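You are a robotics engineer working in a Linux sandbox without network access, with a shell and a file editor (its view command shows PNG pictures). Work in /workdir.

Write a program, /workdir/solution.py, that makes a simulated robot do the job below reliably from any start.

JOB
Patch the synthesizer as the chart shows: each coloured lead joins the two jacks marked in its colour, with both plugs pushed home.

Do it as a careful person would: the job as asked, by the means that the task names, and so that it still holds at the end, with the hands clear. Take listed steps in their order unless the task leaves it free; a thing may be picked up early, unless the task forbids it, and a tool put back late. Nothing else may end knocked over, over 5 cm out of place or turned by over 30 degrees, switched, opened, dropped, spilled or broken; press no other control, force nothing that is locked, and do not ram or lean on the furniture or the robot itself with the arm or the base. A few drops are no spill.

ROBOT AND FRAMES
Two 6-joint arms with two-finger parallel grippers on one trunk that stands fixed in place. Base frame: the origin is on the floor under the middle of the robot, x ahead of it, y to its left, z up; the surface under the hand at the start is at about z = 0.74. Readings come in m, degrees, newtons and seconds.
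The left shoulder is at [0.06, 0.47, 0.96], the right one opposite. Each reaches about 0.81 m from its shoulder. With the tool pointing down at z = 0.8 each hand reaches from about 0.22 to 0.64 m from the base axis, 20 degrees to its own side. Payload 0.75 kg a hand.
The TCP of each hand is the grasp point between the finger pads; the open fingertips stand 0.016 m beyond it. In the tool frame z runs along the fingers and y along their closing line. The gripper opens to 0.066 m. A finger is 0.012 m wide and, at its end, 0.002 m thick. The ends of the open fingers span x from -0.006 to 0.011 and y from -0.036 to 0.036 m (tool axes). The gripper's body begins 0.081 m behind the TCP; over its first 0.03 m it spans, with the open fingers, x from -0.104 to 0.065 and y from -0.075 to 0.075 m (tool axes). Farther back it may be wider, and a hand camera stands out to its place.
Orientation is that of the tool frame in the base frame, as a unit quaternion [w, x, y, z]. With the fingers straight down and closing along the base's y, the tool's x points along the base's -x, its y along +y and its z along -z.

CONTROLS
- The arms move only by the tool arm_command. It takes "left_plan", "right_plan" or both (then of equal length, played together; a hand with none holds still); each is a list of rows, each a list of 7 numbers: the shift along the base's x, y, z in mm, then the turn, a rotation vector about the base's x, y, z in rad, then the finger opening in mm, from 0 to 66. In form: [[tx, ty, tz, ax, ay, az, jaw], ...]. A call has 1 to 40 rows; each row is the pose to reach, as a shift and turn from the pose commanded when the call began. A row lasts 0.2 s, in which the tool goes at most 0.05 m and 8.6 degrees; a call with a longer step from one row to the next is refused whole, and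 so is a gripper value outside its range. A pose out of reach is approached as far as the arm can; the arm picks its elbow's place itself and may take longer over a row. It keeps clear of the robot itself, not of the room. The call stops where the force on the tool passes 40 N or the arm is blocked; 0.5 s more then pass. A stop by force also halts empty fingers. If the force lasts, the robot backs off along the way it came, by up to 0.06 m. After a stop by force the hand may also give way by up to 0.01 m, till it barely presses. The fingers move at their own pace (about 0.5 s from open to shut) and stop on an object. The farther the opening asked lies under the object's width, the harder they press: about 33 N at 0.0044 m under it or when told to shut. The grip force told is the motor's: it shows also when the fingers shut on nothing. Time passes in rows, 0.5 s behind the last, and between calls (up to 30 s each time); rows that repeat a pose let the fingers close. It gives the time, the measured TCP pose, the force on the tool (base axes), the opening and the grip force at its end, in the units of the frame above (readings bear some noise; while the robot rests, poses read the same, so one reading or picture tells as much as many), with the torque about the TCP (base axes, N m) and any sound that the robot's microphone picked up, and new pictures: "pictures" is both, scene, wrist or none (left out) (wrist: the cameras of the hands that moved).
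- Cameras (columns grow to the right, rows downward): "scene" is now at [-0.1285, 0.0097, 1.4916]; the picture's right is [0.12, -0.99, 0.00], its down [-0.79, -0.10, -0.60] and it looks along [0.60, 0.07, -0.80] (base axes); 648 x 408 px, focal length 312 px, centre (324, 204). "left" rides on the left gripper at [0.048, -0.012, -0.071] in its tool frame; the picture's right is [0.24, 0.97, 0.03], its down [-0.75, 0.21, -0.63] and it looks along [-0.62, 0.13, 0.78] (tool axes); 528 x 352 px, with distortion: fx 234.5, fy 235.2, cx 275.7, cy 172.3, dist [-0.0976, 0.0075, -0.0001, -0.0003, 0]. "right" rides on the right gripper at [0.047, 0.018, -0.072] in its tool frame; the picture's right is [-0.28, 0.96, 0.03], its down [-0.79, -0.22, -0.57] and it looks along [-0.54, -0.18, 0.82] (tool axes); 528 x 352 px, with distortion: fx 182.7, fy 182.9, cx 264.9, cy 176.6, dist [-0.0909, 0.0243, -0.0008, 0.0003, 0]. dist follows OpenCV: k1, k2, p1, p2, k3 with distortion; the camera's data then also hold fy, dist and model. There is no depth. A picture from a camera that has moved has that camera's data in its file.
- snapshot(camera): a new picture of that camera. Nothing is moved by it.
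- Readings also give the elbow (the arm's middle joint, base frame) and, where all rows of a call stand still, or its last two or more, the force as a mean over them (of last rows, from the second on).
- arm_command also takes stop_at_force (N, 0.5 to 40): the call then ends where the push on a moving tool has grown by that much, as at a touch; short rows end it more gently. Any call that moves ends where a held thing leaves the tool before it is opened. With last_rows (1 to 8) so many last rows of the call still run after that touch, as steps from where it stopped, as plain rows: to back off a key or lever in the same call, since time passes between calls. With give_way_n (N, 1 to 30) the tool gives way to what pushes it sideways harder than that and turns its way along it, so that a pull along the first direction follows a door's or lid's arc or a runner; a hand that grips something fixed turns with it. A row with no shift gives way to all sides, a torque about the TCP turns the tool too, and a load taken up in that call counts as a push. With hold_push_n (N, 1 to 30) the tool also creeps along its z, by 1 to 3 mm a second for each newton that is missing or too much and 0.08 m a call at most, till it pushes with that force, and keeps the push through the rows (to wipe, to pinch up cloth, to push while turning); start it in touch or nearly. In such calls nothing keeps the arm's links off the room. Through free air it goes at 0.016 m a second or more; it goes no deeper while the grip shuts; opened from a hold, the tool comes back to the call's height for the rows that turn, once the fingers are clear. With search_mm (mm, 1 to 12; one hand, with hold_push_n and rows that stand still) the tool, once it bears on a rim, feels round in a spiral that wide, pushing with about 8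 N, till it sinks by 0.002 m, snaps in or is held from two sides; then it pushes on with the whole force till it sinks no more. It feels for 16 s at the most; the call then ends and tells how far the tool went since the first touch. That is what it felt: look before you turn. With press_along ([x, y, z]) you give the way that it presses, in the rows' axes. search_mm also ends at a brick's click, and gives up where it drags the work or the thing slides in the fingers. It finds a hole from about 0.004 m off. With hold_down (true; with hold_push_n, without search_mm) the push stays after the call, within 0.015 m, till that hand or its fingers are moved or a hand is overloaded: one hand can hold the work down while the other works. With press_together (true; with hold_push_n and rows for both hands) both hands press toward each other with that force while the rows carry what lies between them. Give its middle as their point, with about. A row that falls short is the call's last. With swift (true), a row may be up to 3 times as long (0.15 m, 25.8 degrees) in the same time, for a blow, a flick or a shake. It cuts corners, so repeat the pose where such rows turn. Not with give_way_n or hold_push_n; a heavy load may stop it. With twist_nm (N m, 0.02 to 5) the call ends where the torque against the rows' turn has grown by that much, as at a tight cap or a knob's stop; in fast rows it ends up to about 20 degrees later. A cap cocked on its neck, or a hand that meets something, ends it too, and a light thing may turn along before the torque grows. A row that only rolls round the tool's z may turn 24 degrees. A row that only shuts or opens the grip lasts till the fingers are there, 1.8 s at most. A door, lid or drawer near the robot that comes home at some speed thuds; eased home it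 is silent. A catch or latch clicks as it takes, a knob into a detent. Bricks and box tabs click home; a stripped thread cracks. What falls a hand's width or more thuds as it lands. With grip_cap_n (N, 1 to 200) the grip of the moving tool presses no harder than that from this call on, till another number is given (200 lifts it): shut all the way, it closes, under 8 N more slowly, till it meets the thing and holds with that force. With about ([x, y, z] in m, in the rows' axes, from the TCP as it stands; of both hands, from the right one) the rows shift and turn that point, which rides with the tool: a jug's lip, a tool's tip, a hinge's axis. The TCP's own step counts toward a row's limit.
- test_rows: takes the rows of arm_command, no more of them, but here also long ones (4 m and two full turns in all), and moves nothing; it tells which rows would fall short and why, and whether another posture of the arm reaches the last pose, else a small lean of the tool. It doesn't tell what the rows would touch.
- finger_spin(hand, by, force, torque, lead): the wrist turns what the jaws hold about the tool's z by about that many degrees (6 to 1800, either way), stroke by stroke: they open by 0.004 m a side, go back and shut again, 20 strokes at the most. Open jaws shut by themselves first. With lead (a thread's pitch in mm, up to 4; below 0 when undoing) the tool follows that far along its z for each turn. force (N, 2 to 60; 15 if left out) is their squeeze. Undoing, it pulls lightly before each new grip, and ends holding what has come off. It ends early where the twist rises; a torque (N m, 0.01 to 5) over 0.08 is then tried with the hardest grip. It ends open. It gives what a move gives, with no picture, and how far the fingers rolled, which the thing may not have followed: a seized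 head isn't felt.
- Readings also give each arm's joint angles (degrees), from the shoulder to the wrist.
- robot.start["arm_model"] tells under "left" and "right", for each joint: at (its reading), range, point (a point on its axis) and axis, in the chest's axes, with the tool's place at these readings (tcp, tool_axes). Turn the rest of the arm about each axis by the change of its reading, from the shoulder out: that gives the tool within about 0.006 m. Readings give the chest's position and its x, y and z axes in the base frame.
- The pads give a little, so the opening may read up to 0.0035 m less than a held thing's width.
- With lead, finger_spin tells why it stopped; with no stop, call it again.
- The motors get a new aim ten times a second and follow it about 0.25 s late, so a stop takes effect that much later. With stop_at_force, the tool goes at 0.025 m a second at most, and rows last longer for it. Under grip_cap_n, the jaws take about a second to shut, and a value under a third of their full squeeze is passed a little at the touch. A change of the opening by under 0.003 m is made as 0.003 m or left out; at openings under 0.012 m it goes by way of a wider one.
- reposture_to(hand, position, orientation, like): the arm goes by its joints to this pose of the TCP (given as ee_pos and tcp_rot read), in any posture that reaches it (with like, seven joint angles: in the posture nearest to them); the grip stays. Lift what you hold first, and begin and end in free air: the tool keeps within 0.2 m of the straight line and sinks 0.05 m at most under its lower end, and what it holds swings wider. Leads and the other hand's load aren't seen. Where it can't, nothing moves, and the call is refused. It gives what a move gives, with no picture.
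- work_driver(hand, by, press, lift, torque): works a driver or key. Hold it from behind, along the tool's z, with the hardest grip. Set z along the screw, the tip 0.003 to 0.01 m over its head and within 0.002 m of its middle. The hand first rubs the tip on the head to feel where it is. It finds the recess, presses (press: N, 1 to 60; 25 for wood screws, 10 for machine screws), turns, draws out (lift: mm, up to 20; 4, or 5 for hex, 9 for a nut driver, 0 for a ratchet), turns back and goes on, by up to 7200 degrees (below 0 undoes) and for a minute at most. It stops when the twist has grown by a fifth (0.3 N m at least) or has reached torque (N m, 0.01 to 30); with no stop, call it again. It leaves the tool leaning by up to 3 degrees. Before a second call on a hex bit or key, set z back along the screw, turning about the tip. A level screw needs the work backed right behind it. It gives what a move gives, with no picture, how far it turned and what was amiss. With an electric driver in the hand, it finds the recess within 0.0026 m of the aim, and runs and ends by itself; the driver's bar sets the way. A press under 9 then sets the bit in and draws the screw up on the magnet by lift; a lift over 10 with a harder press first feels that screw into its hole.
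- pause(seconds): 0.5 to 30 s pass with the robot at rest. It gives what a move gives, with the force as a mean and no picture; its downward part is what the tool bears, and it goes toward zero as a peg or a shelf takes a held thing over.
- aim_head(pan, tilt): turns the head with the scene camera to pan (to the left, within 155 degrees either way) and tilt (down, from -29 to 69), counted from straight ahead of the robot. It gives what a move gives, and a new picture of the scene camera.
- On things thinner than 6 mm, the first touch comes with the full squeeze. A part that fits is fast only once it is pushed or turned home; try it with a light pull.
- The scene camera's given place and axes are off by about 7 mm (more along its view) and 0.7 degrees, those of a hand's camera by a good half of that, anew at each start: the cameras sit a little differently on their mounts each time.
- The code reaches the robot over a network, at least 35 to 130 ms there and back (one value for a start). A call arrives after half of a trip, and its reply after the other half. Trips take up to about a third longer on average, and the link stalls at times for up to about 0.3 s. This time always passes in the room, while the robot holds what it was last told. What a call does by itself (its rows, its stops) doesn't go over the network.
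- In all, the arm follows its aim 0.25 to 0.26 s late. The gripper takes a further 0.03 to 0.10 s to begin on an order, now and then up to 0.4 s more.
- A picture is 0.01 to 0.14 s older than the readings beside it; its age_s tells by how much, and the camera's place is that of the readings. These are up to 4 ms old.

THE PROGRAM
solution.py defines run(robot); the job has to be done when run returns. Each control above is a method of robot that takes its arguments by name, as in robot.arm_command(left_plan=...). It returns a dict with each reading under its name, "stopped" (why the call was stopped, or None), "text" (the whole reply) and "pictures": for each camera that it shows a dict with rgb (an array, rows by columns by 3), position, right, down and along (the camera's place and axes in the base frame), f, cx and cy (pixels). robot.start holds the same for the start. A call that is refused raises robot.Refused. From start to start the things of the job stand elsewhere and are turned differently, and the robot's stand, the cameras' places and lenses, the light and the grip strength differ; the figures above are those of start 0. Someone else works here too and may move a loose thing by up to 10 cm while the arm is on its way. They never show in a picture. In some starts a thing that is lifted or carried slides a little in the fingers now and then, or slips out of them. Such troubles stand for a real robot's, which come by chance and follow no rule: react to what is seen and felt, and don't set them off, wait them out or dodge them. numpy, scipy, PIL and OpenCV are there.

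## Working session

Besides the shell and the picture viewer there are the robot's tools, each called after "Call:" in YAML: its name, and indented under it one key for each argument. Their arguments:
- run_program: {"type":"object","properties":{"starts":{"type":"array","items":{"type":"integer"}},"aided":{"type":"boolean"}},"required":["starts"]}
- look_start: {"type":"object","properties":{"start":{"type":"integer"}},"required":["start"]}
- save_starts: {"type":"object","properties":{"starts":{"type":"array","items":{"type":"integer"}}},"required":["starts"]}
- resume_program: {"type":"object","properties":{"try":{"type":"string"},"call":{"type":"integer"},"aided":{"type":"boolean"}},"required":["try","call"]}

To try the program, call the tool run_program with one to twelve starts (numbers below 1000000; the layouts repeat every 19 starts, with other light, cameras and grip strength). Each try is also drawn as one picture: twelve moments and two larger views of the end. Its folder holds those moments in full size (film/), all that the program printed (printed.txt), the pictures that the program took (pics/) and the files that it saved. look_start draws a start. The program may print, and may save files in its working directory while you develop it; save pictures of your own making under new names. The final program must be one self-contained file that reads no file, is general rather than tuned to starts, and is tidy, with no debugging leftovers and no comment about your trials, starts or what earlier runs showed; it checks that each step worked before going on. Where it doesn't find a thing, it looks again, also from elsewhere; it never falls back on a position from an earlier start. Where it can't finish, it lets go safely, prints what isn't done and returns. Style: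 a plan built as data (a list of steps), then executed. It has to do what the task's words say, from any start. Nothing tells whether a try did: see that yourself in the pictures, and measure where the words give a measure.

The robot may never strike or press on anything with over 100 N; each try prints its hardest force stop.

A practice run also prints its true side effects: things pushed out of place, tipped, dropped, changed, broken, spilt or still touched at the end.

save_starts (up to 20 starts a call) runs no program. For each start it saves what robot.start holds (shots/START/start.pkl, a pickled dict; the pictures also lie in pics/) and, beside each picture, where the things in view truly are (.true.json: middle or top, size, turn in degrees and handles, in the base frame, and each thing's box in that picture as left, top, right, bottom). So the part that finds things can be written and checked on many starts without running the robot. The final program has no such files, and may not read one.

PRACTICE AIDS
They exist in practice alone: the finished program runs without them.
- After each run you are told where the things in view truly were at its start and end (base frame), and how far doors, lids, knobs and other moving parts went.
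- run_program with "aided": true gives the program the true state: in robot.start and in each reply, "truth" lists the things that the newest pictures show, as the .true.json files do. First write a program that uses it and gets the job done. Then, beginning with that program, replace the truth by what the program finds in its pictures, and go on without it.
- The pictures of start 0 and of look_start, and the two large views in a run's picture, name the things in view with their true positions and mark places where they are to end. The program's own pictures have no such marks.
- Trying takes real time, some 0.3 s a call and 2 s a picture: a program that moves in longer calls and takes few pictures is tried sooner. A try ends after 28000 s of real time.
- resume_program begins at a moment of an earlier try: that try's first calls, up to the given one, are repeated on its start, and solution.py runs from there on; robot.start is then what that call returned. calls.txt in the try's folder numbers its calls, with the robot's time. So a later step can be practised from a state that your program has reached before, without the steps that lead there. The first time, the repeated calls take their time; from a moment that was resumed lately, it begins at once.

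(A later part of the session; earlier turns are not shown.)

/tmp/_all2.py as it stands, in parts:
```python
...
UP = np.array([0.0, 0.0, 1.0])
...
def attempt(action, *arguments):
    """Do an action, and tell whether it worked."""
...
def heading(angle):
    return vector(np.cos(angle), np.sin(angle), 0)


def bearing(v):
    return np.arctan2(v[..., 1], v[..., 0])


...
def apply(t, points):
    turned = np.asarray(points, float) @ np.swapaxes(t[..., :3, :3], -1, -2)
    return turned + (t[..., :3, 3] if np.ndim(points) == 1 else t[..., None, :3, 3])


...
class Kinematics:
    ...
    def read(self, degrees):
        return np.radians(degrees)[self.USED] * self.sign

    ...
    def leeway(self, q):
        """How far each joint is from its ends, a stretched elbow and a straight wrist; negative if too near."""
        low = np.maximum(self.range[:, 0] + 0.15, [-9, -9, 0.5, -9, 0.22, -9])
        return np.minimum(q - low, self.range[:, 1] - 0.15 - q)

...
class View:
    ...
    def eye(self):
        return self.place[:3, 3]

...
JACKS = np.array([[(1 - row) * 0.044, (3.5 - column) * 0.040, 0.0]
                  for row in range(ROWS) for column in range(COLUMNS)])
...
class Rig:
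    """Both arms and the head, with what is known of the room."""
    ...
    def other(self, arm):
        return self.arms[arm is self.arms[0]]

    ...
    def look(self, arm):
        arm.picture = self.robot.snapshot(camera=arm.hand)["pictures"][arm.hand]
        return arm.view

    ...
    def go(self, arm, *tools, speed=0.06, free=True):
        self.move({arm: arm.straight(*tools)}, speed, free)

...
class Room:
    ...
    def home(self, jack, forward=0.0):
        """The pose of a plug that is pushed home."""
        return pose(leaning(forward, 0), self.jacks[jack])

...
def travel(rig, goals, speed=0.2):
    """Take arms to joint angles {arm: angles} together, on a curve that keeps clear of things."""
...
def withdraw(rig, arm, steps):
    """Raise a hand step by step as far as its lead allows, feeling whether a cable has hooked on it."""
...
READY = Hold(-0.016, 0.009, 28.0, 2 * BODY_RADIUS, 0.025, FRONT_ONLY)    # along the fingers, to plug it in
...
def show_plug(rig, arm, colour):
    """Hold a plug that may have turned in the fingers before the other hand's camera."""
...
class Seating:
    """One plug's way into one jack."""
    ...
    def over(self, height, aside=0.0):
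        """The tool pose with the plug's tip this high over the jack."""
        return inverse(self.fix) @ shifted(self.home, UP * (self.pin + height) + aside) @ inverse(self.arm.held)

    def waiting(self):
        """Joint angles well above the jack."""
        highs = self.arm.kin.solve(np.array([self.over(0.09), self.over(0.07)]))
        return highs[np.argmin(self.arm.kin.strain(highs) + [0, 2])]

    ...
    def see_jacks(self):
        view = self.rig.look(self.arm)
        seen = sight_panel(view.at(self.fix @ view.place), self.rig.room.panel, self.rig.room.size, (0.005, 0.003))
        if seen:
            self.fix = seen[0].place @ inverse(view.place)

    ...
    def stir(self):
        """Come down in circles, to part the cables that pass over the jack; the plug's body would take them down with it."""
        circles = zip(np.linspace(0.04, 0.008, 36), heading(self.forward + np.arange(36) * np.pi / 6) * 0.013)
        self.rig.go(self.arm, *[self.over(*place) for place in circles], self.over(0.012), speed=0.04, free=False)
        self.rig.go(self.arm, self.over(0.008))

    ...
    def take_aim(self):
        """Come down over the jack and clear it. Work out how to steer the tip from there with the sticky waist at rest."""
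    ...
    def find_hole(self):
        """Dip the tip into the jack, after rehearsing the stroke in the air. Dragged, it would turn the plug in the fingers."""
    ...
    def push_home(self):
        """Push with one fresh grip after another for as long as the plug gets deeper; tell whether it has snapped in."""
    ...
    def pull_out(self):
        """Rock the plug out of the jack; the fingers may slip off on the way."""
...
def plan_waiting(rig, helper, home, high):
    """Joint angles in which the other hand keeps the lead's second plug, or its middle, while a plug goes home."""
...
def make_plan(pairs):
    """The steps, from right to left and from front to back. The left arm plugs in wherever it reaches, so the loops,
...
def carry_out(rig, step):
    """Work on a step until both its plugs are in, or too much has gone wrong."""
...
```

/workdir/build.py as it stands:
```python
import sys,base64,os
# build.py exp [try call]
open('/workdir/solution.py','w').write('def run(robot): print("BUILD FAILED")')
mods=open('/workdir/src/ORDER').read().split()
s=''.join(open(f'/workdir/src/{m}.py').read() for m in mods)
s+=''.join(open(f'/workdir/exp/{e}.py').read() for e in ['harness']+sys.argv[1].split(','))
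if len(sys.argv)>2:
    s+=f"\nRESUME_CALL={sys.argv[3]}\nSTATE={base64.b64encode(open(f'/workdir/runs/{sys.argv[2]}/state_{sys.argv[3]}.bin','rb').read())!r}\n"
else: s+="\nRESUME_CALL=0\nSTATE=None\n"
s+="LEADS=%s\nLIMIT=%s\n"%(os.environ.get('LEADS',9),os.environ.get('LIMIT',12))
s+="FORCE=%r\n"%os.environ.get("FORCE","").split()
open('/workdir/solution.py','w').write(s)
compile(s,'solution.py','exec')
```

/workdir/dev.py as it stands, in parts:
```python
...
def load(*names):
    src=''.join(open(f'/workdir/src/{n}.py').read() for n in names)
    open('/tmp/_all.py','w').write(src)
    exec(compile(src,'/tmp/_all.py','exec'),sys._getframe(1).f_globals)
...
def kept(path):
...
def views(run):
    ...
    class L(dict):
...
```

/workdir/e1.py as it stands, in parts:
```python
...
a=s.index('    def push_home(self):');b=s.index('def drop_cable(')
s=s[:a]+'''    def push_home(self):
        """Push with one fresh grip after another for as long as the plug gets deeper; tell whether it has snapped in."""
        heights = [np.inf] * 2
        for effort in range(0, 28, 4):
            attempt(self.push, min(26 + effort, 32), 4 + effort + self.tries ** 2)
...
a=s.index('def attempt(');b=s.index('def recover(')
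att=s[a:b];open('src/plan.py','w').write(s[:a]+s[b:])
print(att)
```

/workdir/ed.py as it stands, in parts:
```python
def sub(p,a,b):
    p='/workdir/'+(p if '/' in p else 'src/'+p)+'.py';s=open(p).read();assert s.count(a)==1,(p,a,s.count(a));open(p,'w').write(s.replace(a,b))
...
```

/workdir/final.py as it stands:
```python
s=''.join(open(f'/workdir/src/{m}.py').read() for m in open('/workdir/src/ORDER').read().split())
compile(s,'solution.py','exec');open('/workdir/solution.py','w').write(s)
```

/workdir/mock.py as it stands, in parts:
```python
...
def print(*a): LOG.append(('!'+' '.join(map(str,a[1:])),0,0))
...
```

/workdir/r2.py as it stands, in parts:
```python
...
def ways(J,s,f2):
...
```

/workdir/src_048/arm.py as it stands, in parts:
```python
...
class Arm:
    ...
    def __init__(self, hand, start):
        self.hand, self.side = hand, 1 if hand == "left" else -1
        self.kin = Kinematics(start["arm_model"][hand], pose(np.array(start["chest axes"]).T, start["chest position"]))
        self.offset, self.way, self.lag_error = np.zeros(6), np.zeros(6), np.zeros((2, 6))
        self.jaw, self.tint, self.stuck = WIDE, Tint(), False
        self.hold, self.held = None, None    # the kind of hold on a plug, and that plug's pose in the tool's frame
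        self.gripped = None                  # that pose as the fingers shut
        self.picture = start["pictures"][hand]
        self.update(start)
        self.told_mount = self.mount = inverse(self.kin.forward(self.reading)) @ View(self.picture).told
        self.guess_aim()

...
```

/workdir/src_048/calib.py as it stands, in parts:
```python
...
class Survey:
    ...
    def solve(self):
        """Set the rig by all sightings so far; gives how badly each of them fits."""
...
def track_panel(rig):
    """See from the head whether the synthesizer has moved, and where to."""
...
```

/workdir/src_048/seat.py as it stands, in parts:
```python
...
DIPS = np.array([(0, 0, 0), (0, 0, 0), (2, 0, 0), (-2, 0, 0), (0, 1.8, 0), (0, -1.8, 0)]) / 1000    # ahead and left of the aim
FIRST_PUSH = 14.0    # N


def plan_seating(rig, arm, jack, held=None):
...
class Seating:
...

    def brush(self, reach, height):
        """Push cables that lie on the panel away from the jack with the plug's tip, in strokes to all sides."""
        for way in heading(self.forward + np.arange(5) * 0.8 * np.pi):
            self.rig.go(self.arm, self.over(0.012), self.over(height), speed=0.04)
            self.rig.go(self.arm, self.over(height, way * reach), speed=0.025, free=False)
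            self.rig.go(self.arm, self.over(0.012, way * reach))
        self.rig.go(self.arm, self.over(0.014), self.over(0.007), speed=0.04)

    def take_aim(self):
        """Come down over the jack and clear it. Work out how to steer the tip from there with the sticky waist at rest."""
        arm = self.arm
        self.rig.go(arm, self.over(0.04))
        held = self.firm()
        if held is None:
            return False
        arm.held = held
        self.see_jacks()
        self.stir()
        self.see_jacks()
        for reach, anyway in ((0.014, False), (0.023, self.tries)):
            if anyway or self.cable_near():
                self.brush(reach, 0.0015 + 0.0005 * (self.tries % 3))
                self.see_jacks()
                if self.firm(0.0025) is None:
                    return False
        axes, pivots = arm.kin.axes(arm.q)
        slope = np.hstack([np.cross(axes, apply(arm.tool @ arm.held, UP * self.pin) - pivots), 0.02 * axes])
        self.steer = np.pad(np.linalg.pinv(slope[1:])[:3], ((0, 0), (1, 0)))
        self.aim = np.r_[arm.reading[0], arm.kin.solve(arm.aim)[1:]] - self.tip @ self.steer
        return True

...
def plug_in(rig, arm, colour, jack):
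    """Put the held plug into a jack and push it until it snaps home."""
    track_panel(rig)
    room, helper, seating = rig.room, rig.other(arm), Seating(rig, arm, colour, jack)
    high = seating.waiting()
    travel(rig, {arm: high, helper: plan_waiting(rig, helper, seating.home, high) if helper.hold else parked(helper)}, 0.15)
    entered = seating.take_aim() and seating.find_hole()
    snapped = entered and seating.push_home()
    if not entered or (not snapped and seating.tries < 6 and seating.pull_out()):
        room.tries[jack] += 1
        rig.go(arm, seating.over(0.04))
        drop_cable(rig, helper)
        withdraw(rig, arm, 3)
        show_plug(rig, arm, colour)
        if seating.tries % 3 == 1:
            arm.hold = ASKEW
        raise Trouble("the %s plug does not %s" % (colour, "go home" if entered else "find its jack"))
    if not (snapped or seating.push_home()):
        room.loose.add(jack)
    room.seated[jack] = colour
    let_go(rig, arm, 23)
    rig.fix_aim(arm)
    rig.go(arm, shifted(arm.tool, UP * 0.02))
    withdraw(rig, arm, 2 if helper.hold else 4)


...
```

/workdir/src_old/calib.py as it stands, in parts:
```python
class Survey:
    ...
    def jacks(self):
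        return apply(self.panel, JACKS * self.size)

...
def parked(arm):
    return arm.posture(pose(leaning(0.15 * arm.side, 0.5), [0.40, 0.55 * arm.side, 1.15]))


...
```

```bash
cd /workdir && grep -n "SURVEY_POSES =" -A4 src/calib.py && cat > e8.py <<'EOF'
from ed import *
sub('seat','''    def brush(self, reach, height):
        """Push cables that lie on the panel away from the jack with the plug's tip, in strokes to all sides."""
        for way in heading(self.forward + np.arange(5) * 0.8 * np.pi):
''','''    def in_reach(self, ways, reach):
        """Those level ways along which the arm can take the plug this far from the jack."""
        return ways[[self.arm.kin.leeway(self.arm.kin.solve(self.over(0.007, way * reach))).min() > -0.05 for way in ways]]

    def sidle(self):
        """Come down beside the jack and then over it, to keep the pin out of the eye of a twisted loop. The side away
        from the seated plugs comes first, the others in later tries."""
        room = self.rig.room
        away = bearing(sum((self.home[:3, 3] - room.jacks[jack] for jack in room.seated), UP))
        for way in self.in_reach(heading(away + (self.tries // 2 + np.arange(3)) * 2 * np.pi / 3), SIDESTEP)[:1]:
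            self.rig.go(self.arm, self.over(0.04, way * SIDESTEP), self.over(0.007, way * SIDESTEP), speed=0.04, free=False)
        self.rig.go(self.arm, self.over(0.007), speed=0.04, free=False)

    def brush(self, reach, height):
        """Push cables that lie on the panel away from the jack with the plug's tip, in strokes to all sides."""
        for way in self.in_reach(heading(self.forward + np.arange(5) * 0.8 * np.pi), reach):
''')
sub('seat','''        self.stir()
        self.see_jacks()
        for reach, anyway in ((0.014, False), (0.023, self.tries)):
''','''        if self.tries % 2:
            self.sidle()
        else:
            self.stir()
        self.see_jacks()
        for reach, anyway in ((0.014, False), (SIDESTEP, self.tries)):
''')
sub('seat','''FIRST_PUSH = 14.0    # N
''','''FIRST_PUSH = 14.0    # N
SIDESTEP = 0.023     # how far a plug may go from its jack and stay clear of knobs and other plugs
''')
sub('seat','seating.tries < 6','seating.tries < 7')
EOF
python e8.py && python lint.py; cat > exp/eye.py <<'EOF'

def plug_in(rig, arm, colour, jack):
    room, helper = rig.room, rig.other(arm)
    for tries in (1, 3, 5):
        room.tries[jack] = tries
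        track_panel(rig)
        seating = Seating(rig, arm, colour, jack)
        high = seating.waiting()
        travel(rig, {arm: high, helper: plan_waiting(rig, helper, seating.home, high) if helper.hold else parked(helper)}, 0.15)
        entered = seating.take_aim() and seating.find_hole()
        if entered: rig.look(arm)
        snapped = entered and seating.push_home()
        print("RESULT", jack, tries, entered, snapped)
        if tries == 5: break
        if entered: seating.pull_out()
        rig.go(arm, seating.over(0.04))
        withdraw(rig, arm, 3)
        show_plug(rig, arm, colour)
    raise Exception("done")
def main(robot, state):
    global PLAN
    try:
        rig = Rig(robot); assert any(attempt(survey_room, rig) and attempt(study_chart, rig) for _ in range(2)); PLAN = make_plan(rig.room.pairs)
        print(PLAN)
        for step in PLAN:
            if step.colour == "blue": break
            for j in step.jacks: rig.room.seated[j] = step.colour
            rig.room.loops.append(JACKS[list(step.jacks)].mean(axis=0) + [-0.04, -0.02, 0.03])
        carry_out(rig, step)
    finally:
        pickle.dump((VIEWS, FITS), open("views.pkl", "wb"))
EOF
cat m3.py | head -30; ls runs/048_start157/pics | grep scene | head -12
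```

```text
64:SURVEY_POSES = [(-0.09, 0.20, 0.17, 60, 15), (-0.10, 0.10, 0.12, 30, 10), (-0.12, 0.10, 0.11, -25, 25),
65-                (-0.06, 0.07, 0.13, -10, 55), (-0.05, 0.00, 0.12, 15, 45), (-0.04, 0.10, 0.11, 45, 20),
66-                (-0.02, 0.15, 0.13, 85, 45), (0.00, 0.20, 0.12, 110, 15), (-0.06, 0.17, 0.14, 75, -20),
67-                (-0.10, 0.12, 0.16, 0, -25), (-0.15, 0.22, 0.10, 45, 10)]
68-HEAD_AIMS = [(5, 48), (15, 40), (-8, 42), (20, 55)]
shadows in vector {'y', 'x'}
shadows in frame {'x'}
shadows in panel_shade {'y', 'x'}
shadows in find_chart {'x'}
shadows in trace_cable {'side'}
shadows in finger_balls {'x'}
shadows in survey_room {'y', 'x'}
shadows in search_lead {'y', 'x'}
shadows in meeting_place {'side'}
shadows in bend {'y', 'x'}
shadows in project {'y', 'x'}
shadows in rays {'y', 'x'}
shadows in standing {'y', 'x'}
shadows in match {'x'}
shadows in cost {'side'}
unused globals set() attrs set() lines 2406 longest 133
# m3.py layouts...: how low camera / hand / fingers come over the earlier loops, per phase
exec(open('mock.py').read().split("if __name__")[0])
import collections;exec(open('risk.py').read())
ROWS=collections.defaultdict(list);COST=collections.defaultdict(list);BAD=[]
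_mv0=_move
def _move(rig,paths,*a,**k):
    room=rig.room;old=JACKS[[j for j,c in room.seated.items() if c!=room.lead]]*room.size
    for arm,p in paths.items():
        if not len(old): continue
        P,R,_=arm_balls(arm,np.array(p),arm.jaw,False);loc=apply(inverse(room.panel),P)
        key=_act()+'12'[len(room.ends)>0]+'hw'[arm is WK[0]];MINE[key]=MINE.get(key,False)|risk(room,P,R)
    for arm,p in paths.items(): arm.reading=np.array(p[-1])-arm.offset;arm.opening=arm.opening if arm.hold else arm.jaw/1000
    if _act() in 'IT':
        a,b=(arm_balls(m,m.q[None],m.opening*1e3,False) for m in rig.arms)
        COST['gap'+_act()+'12'[len(room.ends)>0]].append(-1e3*(length(a[0][0][:,None]-b[0][0])-a[1][:,None]-b[1]).min())
Rig.move=_move;MINE={}
R=rigs();plan=make_plan(PAIRS)
for n in map(int,sys.argv[1:]):
    if n not in R: continue
    rig=kept(R[n])[0];rig.retries=0;rig.room.__dict__={**Room(None,None).__dict__,**rig.room.__dict__}
    for a in rig.arms: a.stuck=False
    for st in plan:
        LOG.clear();MINE.clear();WK[0]=assign(rig,st)[0];carry_out(rig,st)
        for k,v in MINE.items(): ROWS[k].append(v.mean(axis=1))
        for k,c,v in LOG:
            if k[0]=='!': BAD.append((n,st.colour,k))
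            elif k not in('plan_seating','nearby'): COST[k].append(c);c>15 and BAD.append((n,st.colour,k,round(c)))
for k in sorted(ROWS):
    v=np.array(ROWS[k]).mean(axis=0)*100
    if v.max()>.05: builtins.print(k,'%.1f %.1f %.1f'%tuple(v),end=' | ')
000_scene.json
000_scene.png
004_scene.json
004_scene.png
087_scene.json
087_scene.png
088_scene.json
088_scene.png
089_scene.json
089_scene.png
091_scene.json
091_scene.png
```

```bash
cd /workdir && echo 'SURVEY_POSES = [(x - 0.01, y, z + 0.03, a, b) for x, y, z, a, b in SURVEY_POSES]' >> exp/eye.py && cat > t4.py <<'EOF'
exec(open('dev.py').read())
import glob
f=sorted(glob.glob('runs/047_start152/state_*.bin'),key=lambda p:int(p.split('_')[-1][:-4]))
exec(open('mock.py').read().split("if __name__")[0]) if 'kept' not in globals() else None
for p in f:
    rig=kept(p)[0]
    for arm in rig.arms:
        if arm.hold is READY and rig.other(arm).hold:
            st=[s for s in kept(p)[1] if s.colour==rig.room.lead][0]
            j=[j for j in st.jacks if j not in rig.room.seated][0]
            out=[]
            for t in (1,3,5):
                rig.room.tries[j]=t;s=Seating(rig,arm,st.colour,j);L=[]
                rig.go=lambda a,*tools,**k:L.extend(tools)
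                s.sidle();out.append((apply(L[0]@arm.held,UP*s.pin)-s.home[:3,3])*1e3);L.clear();s.brush(SIDESTEP,.002);out.append(len(L))
            print(arm.hand,j,[np.round(o).tolist() for o in out])
EOF
python t4.py 2>&1 | tail -20; LIMIT=12 python build.py full,eye
```

```text
Traceback (most recent call last):
  File "/workdir/t4.py", line 6, in <module>
    rig=kept(p)[0]
        ~~~~^^^
  File "<string>", line 25, in kept
FileNotFoundError: [Errno 2] No such file or directory: '/workdir/runs/runs/047_start152/state_75.bin'
```

```bash
cd /workdir && sed -i 's/^for p in f:/for p in [x[5:] for x in f]:/' t4.py && python t4.py 2>&1 | tail -20; LIMIT=12 python build.py full,eye
```

```text
Traceback (most recent call last):
  File "/workdir/t4.py", line 6, in <module>
    rig=kept(p)[0]
        ~~~~^^^
  File "<string>", line 25, in kept
  File "<string>", line 23, in persistent_load
KeyError: 'Rig'
```

```bash
cd /workdir && sed -i '1s/.*/exec(open("mock.py").read().split("if __name")[0])/;4d' t4.py && head -20 mock.py && python t4.py 2>&1 | tail -20; LIMIT=12 python build.py full,eye
```

```text
import os; os.environ['OPENBLAS_NUM_THREADS']='1'
from dev import *; loadall(); import time
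WK=[0];G=globals();LOG=[];POSES={}
def _caller(d=2):
    f=sys._getframe(d)
    while f.f_code.co_name in("feasible","<lambda>","<genexpr>","go","<listcomp>"): f=f.f_back
    return f.f_code.co_name
_min=minimise
def minimise(*a,**k):
    r=_min(*a,**k);LOG.append((_caller(),r[1],r[0]));return r
LOW={}
def _act():
    f=sys._getframe();o='?'
    while f.f_back:
        if f.f_code.co_name in ACT: o=ACT[f.f_code.co_name]
        f=f.f_back
    return o
ACT=dict(hand_over='H',catch_other_end='C',plug_in='I',take_cable='T',lay_cable='L')
def _move(rig,paths,*a,**k):
    for arm,p in paths.items():
```

```bash
cd /workdir && sed -n 15,30p dev.py; sed -i 's/if arm.hold is READY and/if arm.hold is not None and arm.hold[:4]==READY[:4] and/' t4.py && python t4.py 2>&1 | tail -20; LIMIT=12 python build.py full,eye
```

```text
import zlib,io
def loadall():
    src=''.join(open(f'/workdir/{os.environ.get("SRC","src")}/{n}.py').read() for n in open('/workdir/src/ORDER').read().split())
    p=f'/tmp/_all{os.getpid()%4}.py';open(p,'w').write(src)
    exec(compile(src,p,'exec'),sys._getframe(1).f_globals)
def kept(path):
    g=sys.modules['__main__'].__dict__
    class U(pickle.Unpickler):
        def persistent_load(self,p): return None if p=='robot' else g[p]
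    if not path.startswith('/'): path='/workdir/runs/'+path
    o=U(io.BytesIO(zlib.decompress(open(path,'rb').read()))).load()
    if hasattr(o[0],'arms'):
        for a in o[0].arms: a.__dict__.setdefault("moment",np.zeros(3)) if not isinstance(a,str) else 0
        for t in [a.tint for a in o[0].arms]+[o[0].head_tint]: t.__dict__={**g['Tint']().__dict__,**t.__dict__}
    return o
rad=np.radians
```

```bash
cd /workdir && sed -i 's/ print(arm.hand/ builtins.print(arm.hand/' t4.py && python t4.py 2>&1 | tail -20; LIMIT=12 python build.py full,eye
```

```text
right 7 [[23.0, 0.0, 40.0], 22, [-11.0, 20.0, 40.0], 22, [-12.0, -20.0, 40.0], 22]
right 7 [[23.0, 0.0, 40.0], 22, [-11.0, 20.0, 40.0], 22, [-12.0, -20.0, 40.0], 22]
right 7 [[20.0, -11.0, 40.0], 22, [-1.0, 23.0, 40.0], 22, [-20.0, -12.0, 40.0], 22]
left 6 [[22.0, 8.0, 40.0], 18, [-18.0, 15.0, 40.0], 18, [-4.0, -23.0, 40.0], 18]
left 21 [[-16.0, 17.0, 40.0], 22, [-6.0, -22.0, 40.0], 22, [22.0, 5.0, 40.0], 22]
left 5 [[18.0, 14.0, 40.0], 22, [-21.0, 9.0, 40.0], 22, [3.0, -23.0, 40.0], 22]
left 20 [[-12.0, 19.0, 40.0], 22, [-11.0, -20.0, 40.0], 22, [23.0, 1.0, 40.0], 22]
left 12 [[2.0, 23.0, 40.0], 22, [-21.0, -10.0, 40.0], 22, [19.0, -13.0, 40.0], 22]
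left 19 [[-8.0, 21.0, 40.0], 22, [-14.0, -18.0, 40.0], 22, [23.0, -3.0, 40.0], 22]
left 11 [[3.0, 23.0, 40.0], 22, [-21.0, -9.0, 40.0], 22, [18.0, -14.0, 40.0], 22]
left 11 [[3.0, 23.0, 40.0], 22, [-21.0, -9.0, 40.0], 22, [18.0, -14.0, 40.0], 22]
left 4 [[20.0, 11.0, 40.0], 22, [-20.0, 12.0, 40.0], 22, [-0.0, -23.0, 40.0], 22]
left 18 [[-7.0, 22.0, 40.0], 22, [-15.0, -17.0, 40.0], 22, [22.0, -5.0, 40.0], 22]
left 3 [[16.0, 17.0, 40.0], 22, [-22.0, 5.0, 40.0], 22, [7.0, -22.0, 40.0], 22]
left 8 [[2.0, 23.0, 40.0], 22, [-21.0, -10.0, 40.0], 22, [19.0, -13.0, 40.0], 22]
left 1 [[9.0, 21.0, 40.0], 22, [-23.0, -2.0, 40.0], 22, [14.0, -19.0, 40.0], 22]
left 1 [[10.0, 21.0, 40.0], 22, [-23.0, -2.0, 40.0], 22, [13.0, -19.0, 40.0], 22]
left 0 [[8.0, 22.0, 40.0], 22, [-23.0, -4.0, 40.0], 22, [15.0, -17.0, 40.0], 22]
left 0 [[8.0, 22.0, 40.0], 22, [-23.0, -4.0, 40.0], 22, [15.0, -17.0, 40.0], 22]
```

Call:
resume_program:
  try: "048_start157"
  call: 457

```text
start 157: the program ran to its end; ended at 756 s after 0 calls; force stops 0; side effects: none; picture: runs/049_start157/film.png
truly, at the start (base frame, m): red patch lead middle [0.265, -0.309, 0.741]; red plug middle [0.313, -0.209, 0.744], turned -33.0 degrees; red plug middle [0.338, -0.227, 0.744], turned -35.0 degrees; orange patch lead middle [0.328, 0.419, 0.742]; orange plug middle [0.32, 0.303, 0.745], turned 149.0 degrees; orange plug middle [0.361, 0.321, 0.744], turned 5.0 degrees; yellow patch lead middle [0.264, 0.425, 0.742]; yellow plug middle [0.252, 0.346, 0.744], turned 14.0 degrees; yellow plug middle [0.233, 0.308, 0.744], turned -50.0 degrees; green patch lead middle [0.512, 0.401, 0.74]; green plug middle [0.479, 0.295, 0.744], turned 3.0 degrees; green plug middle [0.515, 0.292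, 0.744], turned 161.0 degrees; teal patch lead middle [0.698, 0.289, 0.74]; teal plug middle [0.591, 0.235, 0.744], turned -41.0 degrees; teal plug middle [0.663, 0.183, 0.744], turned 3.0 degrees; blue patch lead middle [0.407, -0.35, 0.74]
truly, at the end (base frame, m): red patch lead middle [0.239, -0.269, 0.74]; red plug middle [0.322, -0.19, 0.744], turned 101.0 degrees; red plug middle [0.335, -0.222, 0.744], turned 122.0 degrees; orange patch lead middle [0.328, 0.419, 0.742]; orange plug middle [0.32, 0.303, 0.745], turned 149.0 degrees; orange plug middle [0.361, 0.321, 0.744], turned 5.0 degrees; yellow patch lead middle [0.264, 0.425, 0.742]; yellow plug middle [0.252, 0.346, 0.744], turned 14.0 degrees; yellow plug middle [0.233, 0.308, 0.744], turned -50.0 degrees; green patch lead middle [0.512, 0.401, 0.74]; green plug middle [0.479, 0.295, 0.744], turned 3.0 degrees; green plug middle [0.515, 0.292, 0.744], turned 161.0 degrees; teal patch lead middle [0.698, 0.289, 0.74]; teal plug middle [0.591, 0.235, 0.744], turned -41.0 degrees; teal plug middle [0.663, 0.183, 0.744], turned 3.0 degrees; blue patch lead middle [0.407, -0.35, 0.74]
EXC
```

```bash
cd /workdir && cat runs/049_start157/out.txt | tail -20; grep -n "class Kinematics" -A30 src/kin.py
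```

```text
  File "solution.py", line 2597, in main
    rig = Rig(robot); assert any(attempt(survey_room, rig) and attempt(study_chart, rig) for _ in range(2)); PLAN = make_plan(rig.room.pairs)
  File "solution.py", line 871, in __init__
    self.arms = [Arm(hand, robot.start) for hand in ("left", "right")]
  File "solution.py", line 795, in __init__
    self.picture = start["pictures"][hand]
KeyError: 'left'
139:class Kinematics:
140-    """One arm as waist, shoulder, elbow and a z-y-z wrist; angles in radians, one set or many."""
141-    USED = [0, 1, 3, 4, 5, 6]
142-
143-    def __init__(self, model, chest):
144-        point = apply(chest, np.array(model["point"])[self.USED])
145-        flip = np.sign(model["axis"][0][2])
146-        self.sign = np.array([flip, 1, 1, flip, 1, flip])
147-        self.range = np.sort(np.radians(model["range"])[self.USED] * self.sign[:, None])
148-        q = self.read(model["at"])
149-        self.shoulder = point[1]
150-        self.upper = (about(Z, q[0]) @ about(Y, q[1])).T @ (point[2] - point[1]) * [1, 0, 1]
151-        self.fore = length(point[4] - point[2])
152-        self.hand = length(apply(chest, model["tcp"]) - point[4])
153-
154-    def read(self, degrees):
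155-        return np.radians(degrees)[self.USED] * self.sign
156-
157-    def chain(self, q):
158-        r = about(Z, q[..., 0]) @ about(Y, q[..., 1])
159-        elbow = self.shoulder + r @ self.upper
160-        r = r @ about(Y, q[..., 2])
161-        wrist = elbow + r[..., 2] * self.fore
162-        r = r @ about(Z, q[..., 3]) @ about(Y, q[..., 4]) @ about(Z, q[..., 5])
163-        return elbow, wrist, pose(r, wrist + r[..., 2] * self.hand)
164-
165-    def forward(self, q):
166-        return self.chain(q)[2]
167-
168-    def solve(self, tool):
169-        """Joint angles, elbow up, for tool poses; beyond the arm's reach the elbow's angle leaves its range."""
```

```bash
cd /workdir && python - <<'EOF'
import pickle,glob
s=open('exp/eye.py').read()
p=sorted(glob.glob('shots/*/start.pkl'))[0]
m=pickle.load(open(p,'rb'))['arm_model']
s=s.replace('''        rig = Rig(robot); assert''','''        robot.start = {"arm_model": %r, **robot.start, "pictures": {c: robot.snapshot(camera=c)["pictures"][c] for c in ("left", "right", "scene")}}
        rig = Rig(robot); assert'''%(m,))
open('exp/eye.py','w').write(s)
EOF
LIMIT=12 python build.py full,eye && echo ok
```

```text
ok
```

Call:
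resume_program:
  try: "048_start157"
  call: 457

```text
start 157: the program ran to its end; ended at 1188 s after 281 calls; force stops 0; side effects: patch blue b is still touched; patch blue a is still touched; patch white is still touched; picture: runs/050_start157/film.png
truly, at the start (base frame, m): red patch lead middle [0.265, -0.309, 0.741]; red plug middle [0.313, -0.209, 0.744], turned -33.0 degrees; red plug middle [0.338, -0.227, 0.744], turned -35.0 degrees; orange patch lead middle [0.328, 0.419, 0.742]; orange plug middle [0.32, 0.303, 0.745], turned 149.0 degrees; orange plug middle [0.361, 0.321, 0.744], turned 5.0 degrees; yellow patch lead middle [0.264, 0.425, 0.742]; yellow plug middle [0.252, 0.346, 0.744], turned 14.0 degrees; yellow plug middle [0.233, 0.308, 0.744], turned -50.0 degrees; green patch lead middle [0.512, 0.401, 0.74]; green plug middle [0.479, 0.295, 0.744], turned 3.0 degrees; green plug middle [0.515, 0.292, 0.744], turned 161.0 degrees; teal patch lead middle [0.698, 0.289, 0.74]; teal plug middle [0.591, 0.235, 0.744], turned -41.0 degrees; teal plug middle [0.663, 0.183, 0.744], turned 3.0 degrees; blue patch lead middle [0.407, -0.35, 0.74]
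truly, at the end (base frame, m): red patch lead middle [0.239, -0.269, 0.74]; red plug middle [0.322, -0.19, 0.744], turned 101.0 degrees; red plug middle [0.335, -0.222, 0.744], turned 122.0 degrees; orange patch lead middle [0.328, 0.419, 0.742]; orange plug middle [0.32, 0.303, 0.745], turned 149.0 degrees; orange plug middle [0.361, 0.321, 0.744], turned 5.0 degrees; yellow patch lead middle [0.264, 0.425, 0.742]; yellow plug middle [0.252, 0.346, 0.744], turned 14.0 degrees; yellow plug middle [0.233, 0.308, 0.744], turned -50.0 degrees; green patch lead middle [0.512, 0.401, 0.74]; green plug middle [0.479, 0.295, 0.744], turned 3.0 degrees; green plug middle [0.515, 0.292, 0.744], turned 161.0 degrees; teal patch lead middle [0.698, 0.289, 0.74]; teal plug middle [0.591, 0.235, 0.744], turned -41.0 degrees; blue patch lead middle [0.358, -0.074, 0.902]; blue plug middle [0.26, -0.089, 0.954], turned 69.0 degrees
EXC
```

```bash
cd /workdir && grep -n "RESULT\|Trouble\|Step\|NOT" runs/050_start157/out.txt | cut -c1-200; python - <<'EOF'
import pickle,cv2,numpy as np
from dev import *
V,F=pickle.load(open('runs/050_start157/views.pkl','rb'))
ims=[]
for n,v in V.items():
    if v['cam']=='left' and v['who'] in('see_jacks','plug_in'):
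        im=cv2.imdecode(v['picture']['rgb'],1)[::-1,::-1]
        im=cv2.resize(im[110:310,175:375],(300,300),interpolation=cv2.INTER_CUBIC)
        im=np.uint8(255*(im/255)**.7);cv2.putText(im,'%d %s'%(n,v['who']),(4,13),0,.45,(255,255,0),1);ims.append(im)
while len(ims)%4: ims.append(ims[0]*0)
cv2.imwrite('v/a.png',np.vstack([np.hstack(ims[i:i+4]) for i in range(0,len(ims),4)])[...,::-1])
EOF
```

```text
72:[Step(colour='white', jacks=(7, 22), later=[6, 21, 5, 20, 12, 19, 11, 13, 4, 18, 3, 8, 1, 10, 0, 2]), Step(colour='pink', jacks=(6, 21), later=[5, 20, 12, 19, 11, 13, 4, 18, 3, 8, 1, 10, 0, 2]), St
192:RESULT 12 1 True True
276:RESULT 12 3 True True
348:RESULT 12 5 True True
```

View /workdir/v/a.png

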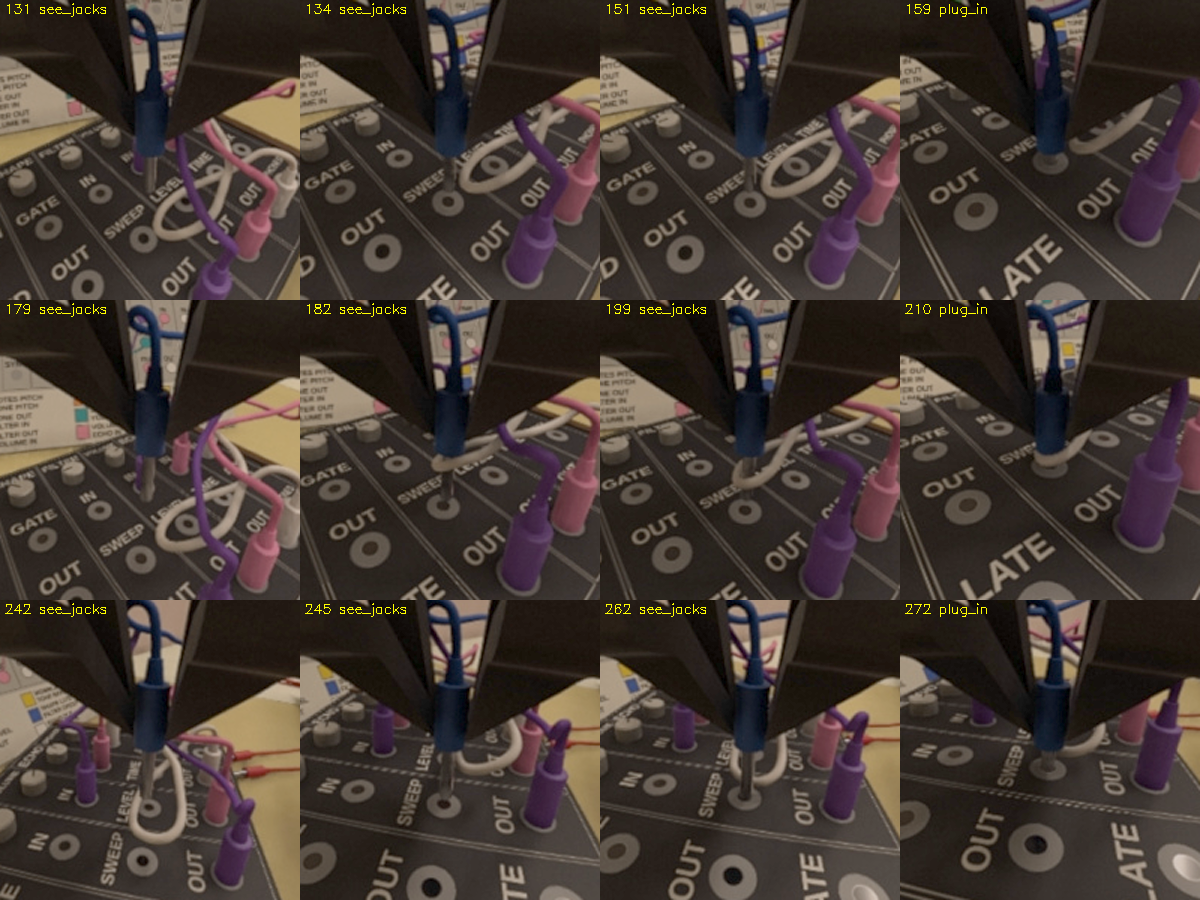

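```bash
cd /workdir && python final.py && python lint.py | tail -1 && diff solution.py solution_048.py; cp -r src src_051 && cp solution.py solution_051.py
```

```text
unused globals set() attrs set() lines 2406 longest 133
1972d1971
< SIDESTEP = 0.023     # how far a plug may go from its jack and stay clear of knobs and other plugs
2037,2049d2035
<     def in_reach(self, ways, reach):
<         """Those level ways along which the arm can take the plug this far from the jack."""
<         return ways[[self.arm.kin.leeway(self.arm.kin.solve(self.over(0.007, way * reach))).min() > -0.05 for way in ways]]
< 
<     def sidle(self):
<         """Come down beside the jack and then over it, to keep the pin out of the eye of a twisted loop. The side away
<         from the seated plugs comes first, the others in later tries."""
<         room = self.rig.room
<         away = bearing(sum((self.home[:3, 3] - room.jacks[jack] for jack in room.seated), UP))
<         for way in self.in_reach(heading(away + (self.tries // 2 + np.arange(3)) * 2 * np.pi / 3), SIDESTEP)[:1]:
<             self.rig.go(self.arm, self.over(0.04, way * SIDESTEP), self.over(0.007, way * SIDESTEP), speed=0.04, free=False)
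<         self.rig.go(self.arm, self.over(0.007), speed=0.04, free=False)
< 
2052c2038
<         for way in self.in_reach(heading(self.forward + np.arange(5) * 0.8 * np.pi), reach):
---
>         for way in heading(self.forward + np.arange(5) * 0.8 * np.pi):
2067,2070c2053
<         if self.tries % 2:
<             self.sidle()
<         else:
<             self.stir()
---
>         self.stir()
2072c2055
<         for reach, anyway in ((0.014, False), (SIDESTEP, self.tries)):
---
>         for reach, anyway in ((0.014, False), (0.023, self.tries)):
2235c2218
<     if not entered or (not snapped and seating.tries < 7 and seating.pull_out()):
---
>     if not entered or (not snapped and seating.tries < 6 and seating.pull_out()):
```

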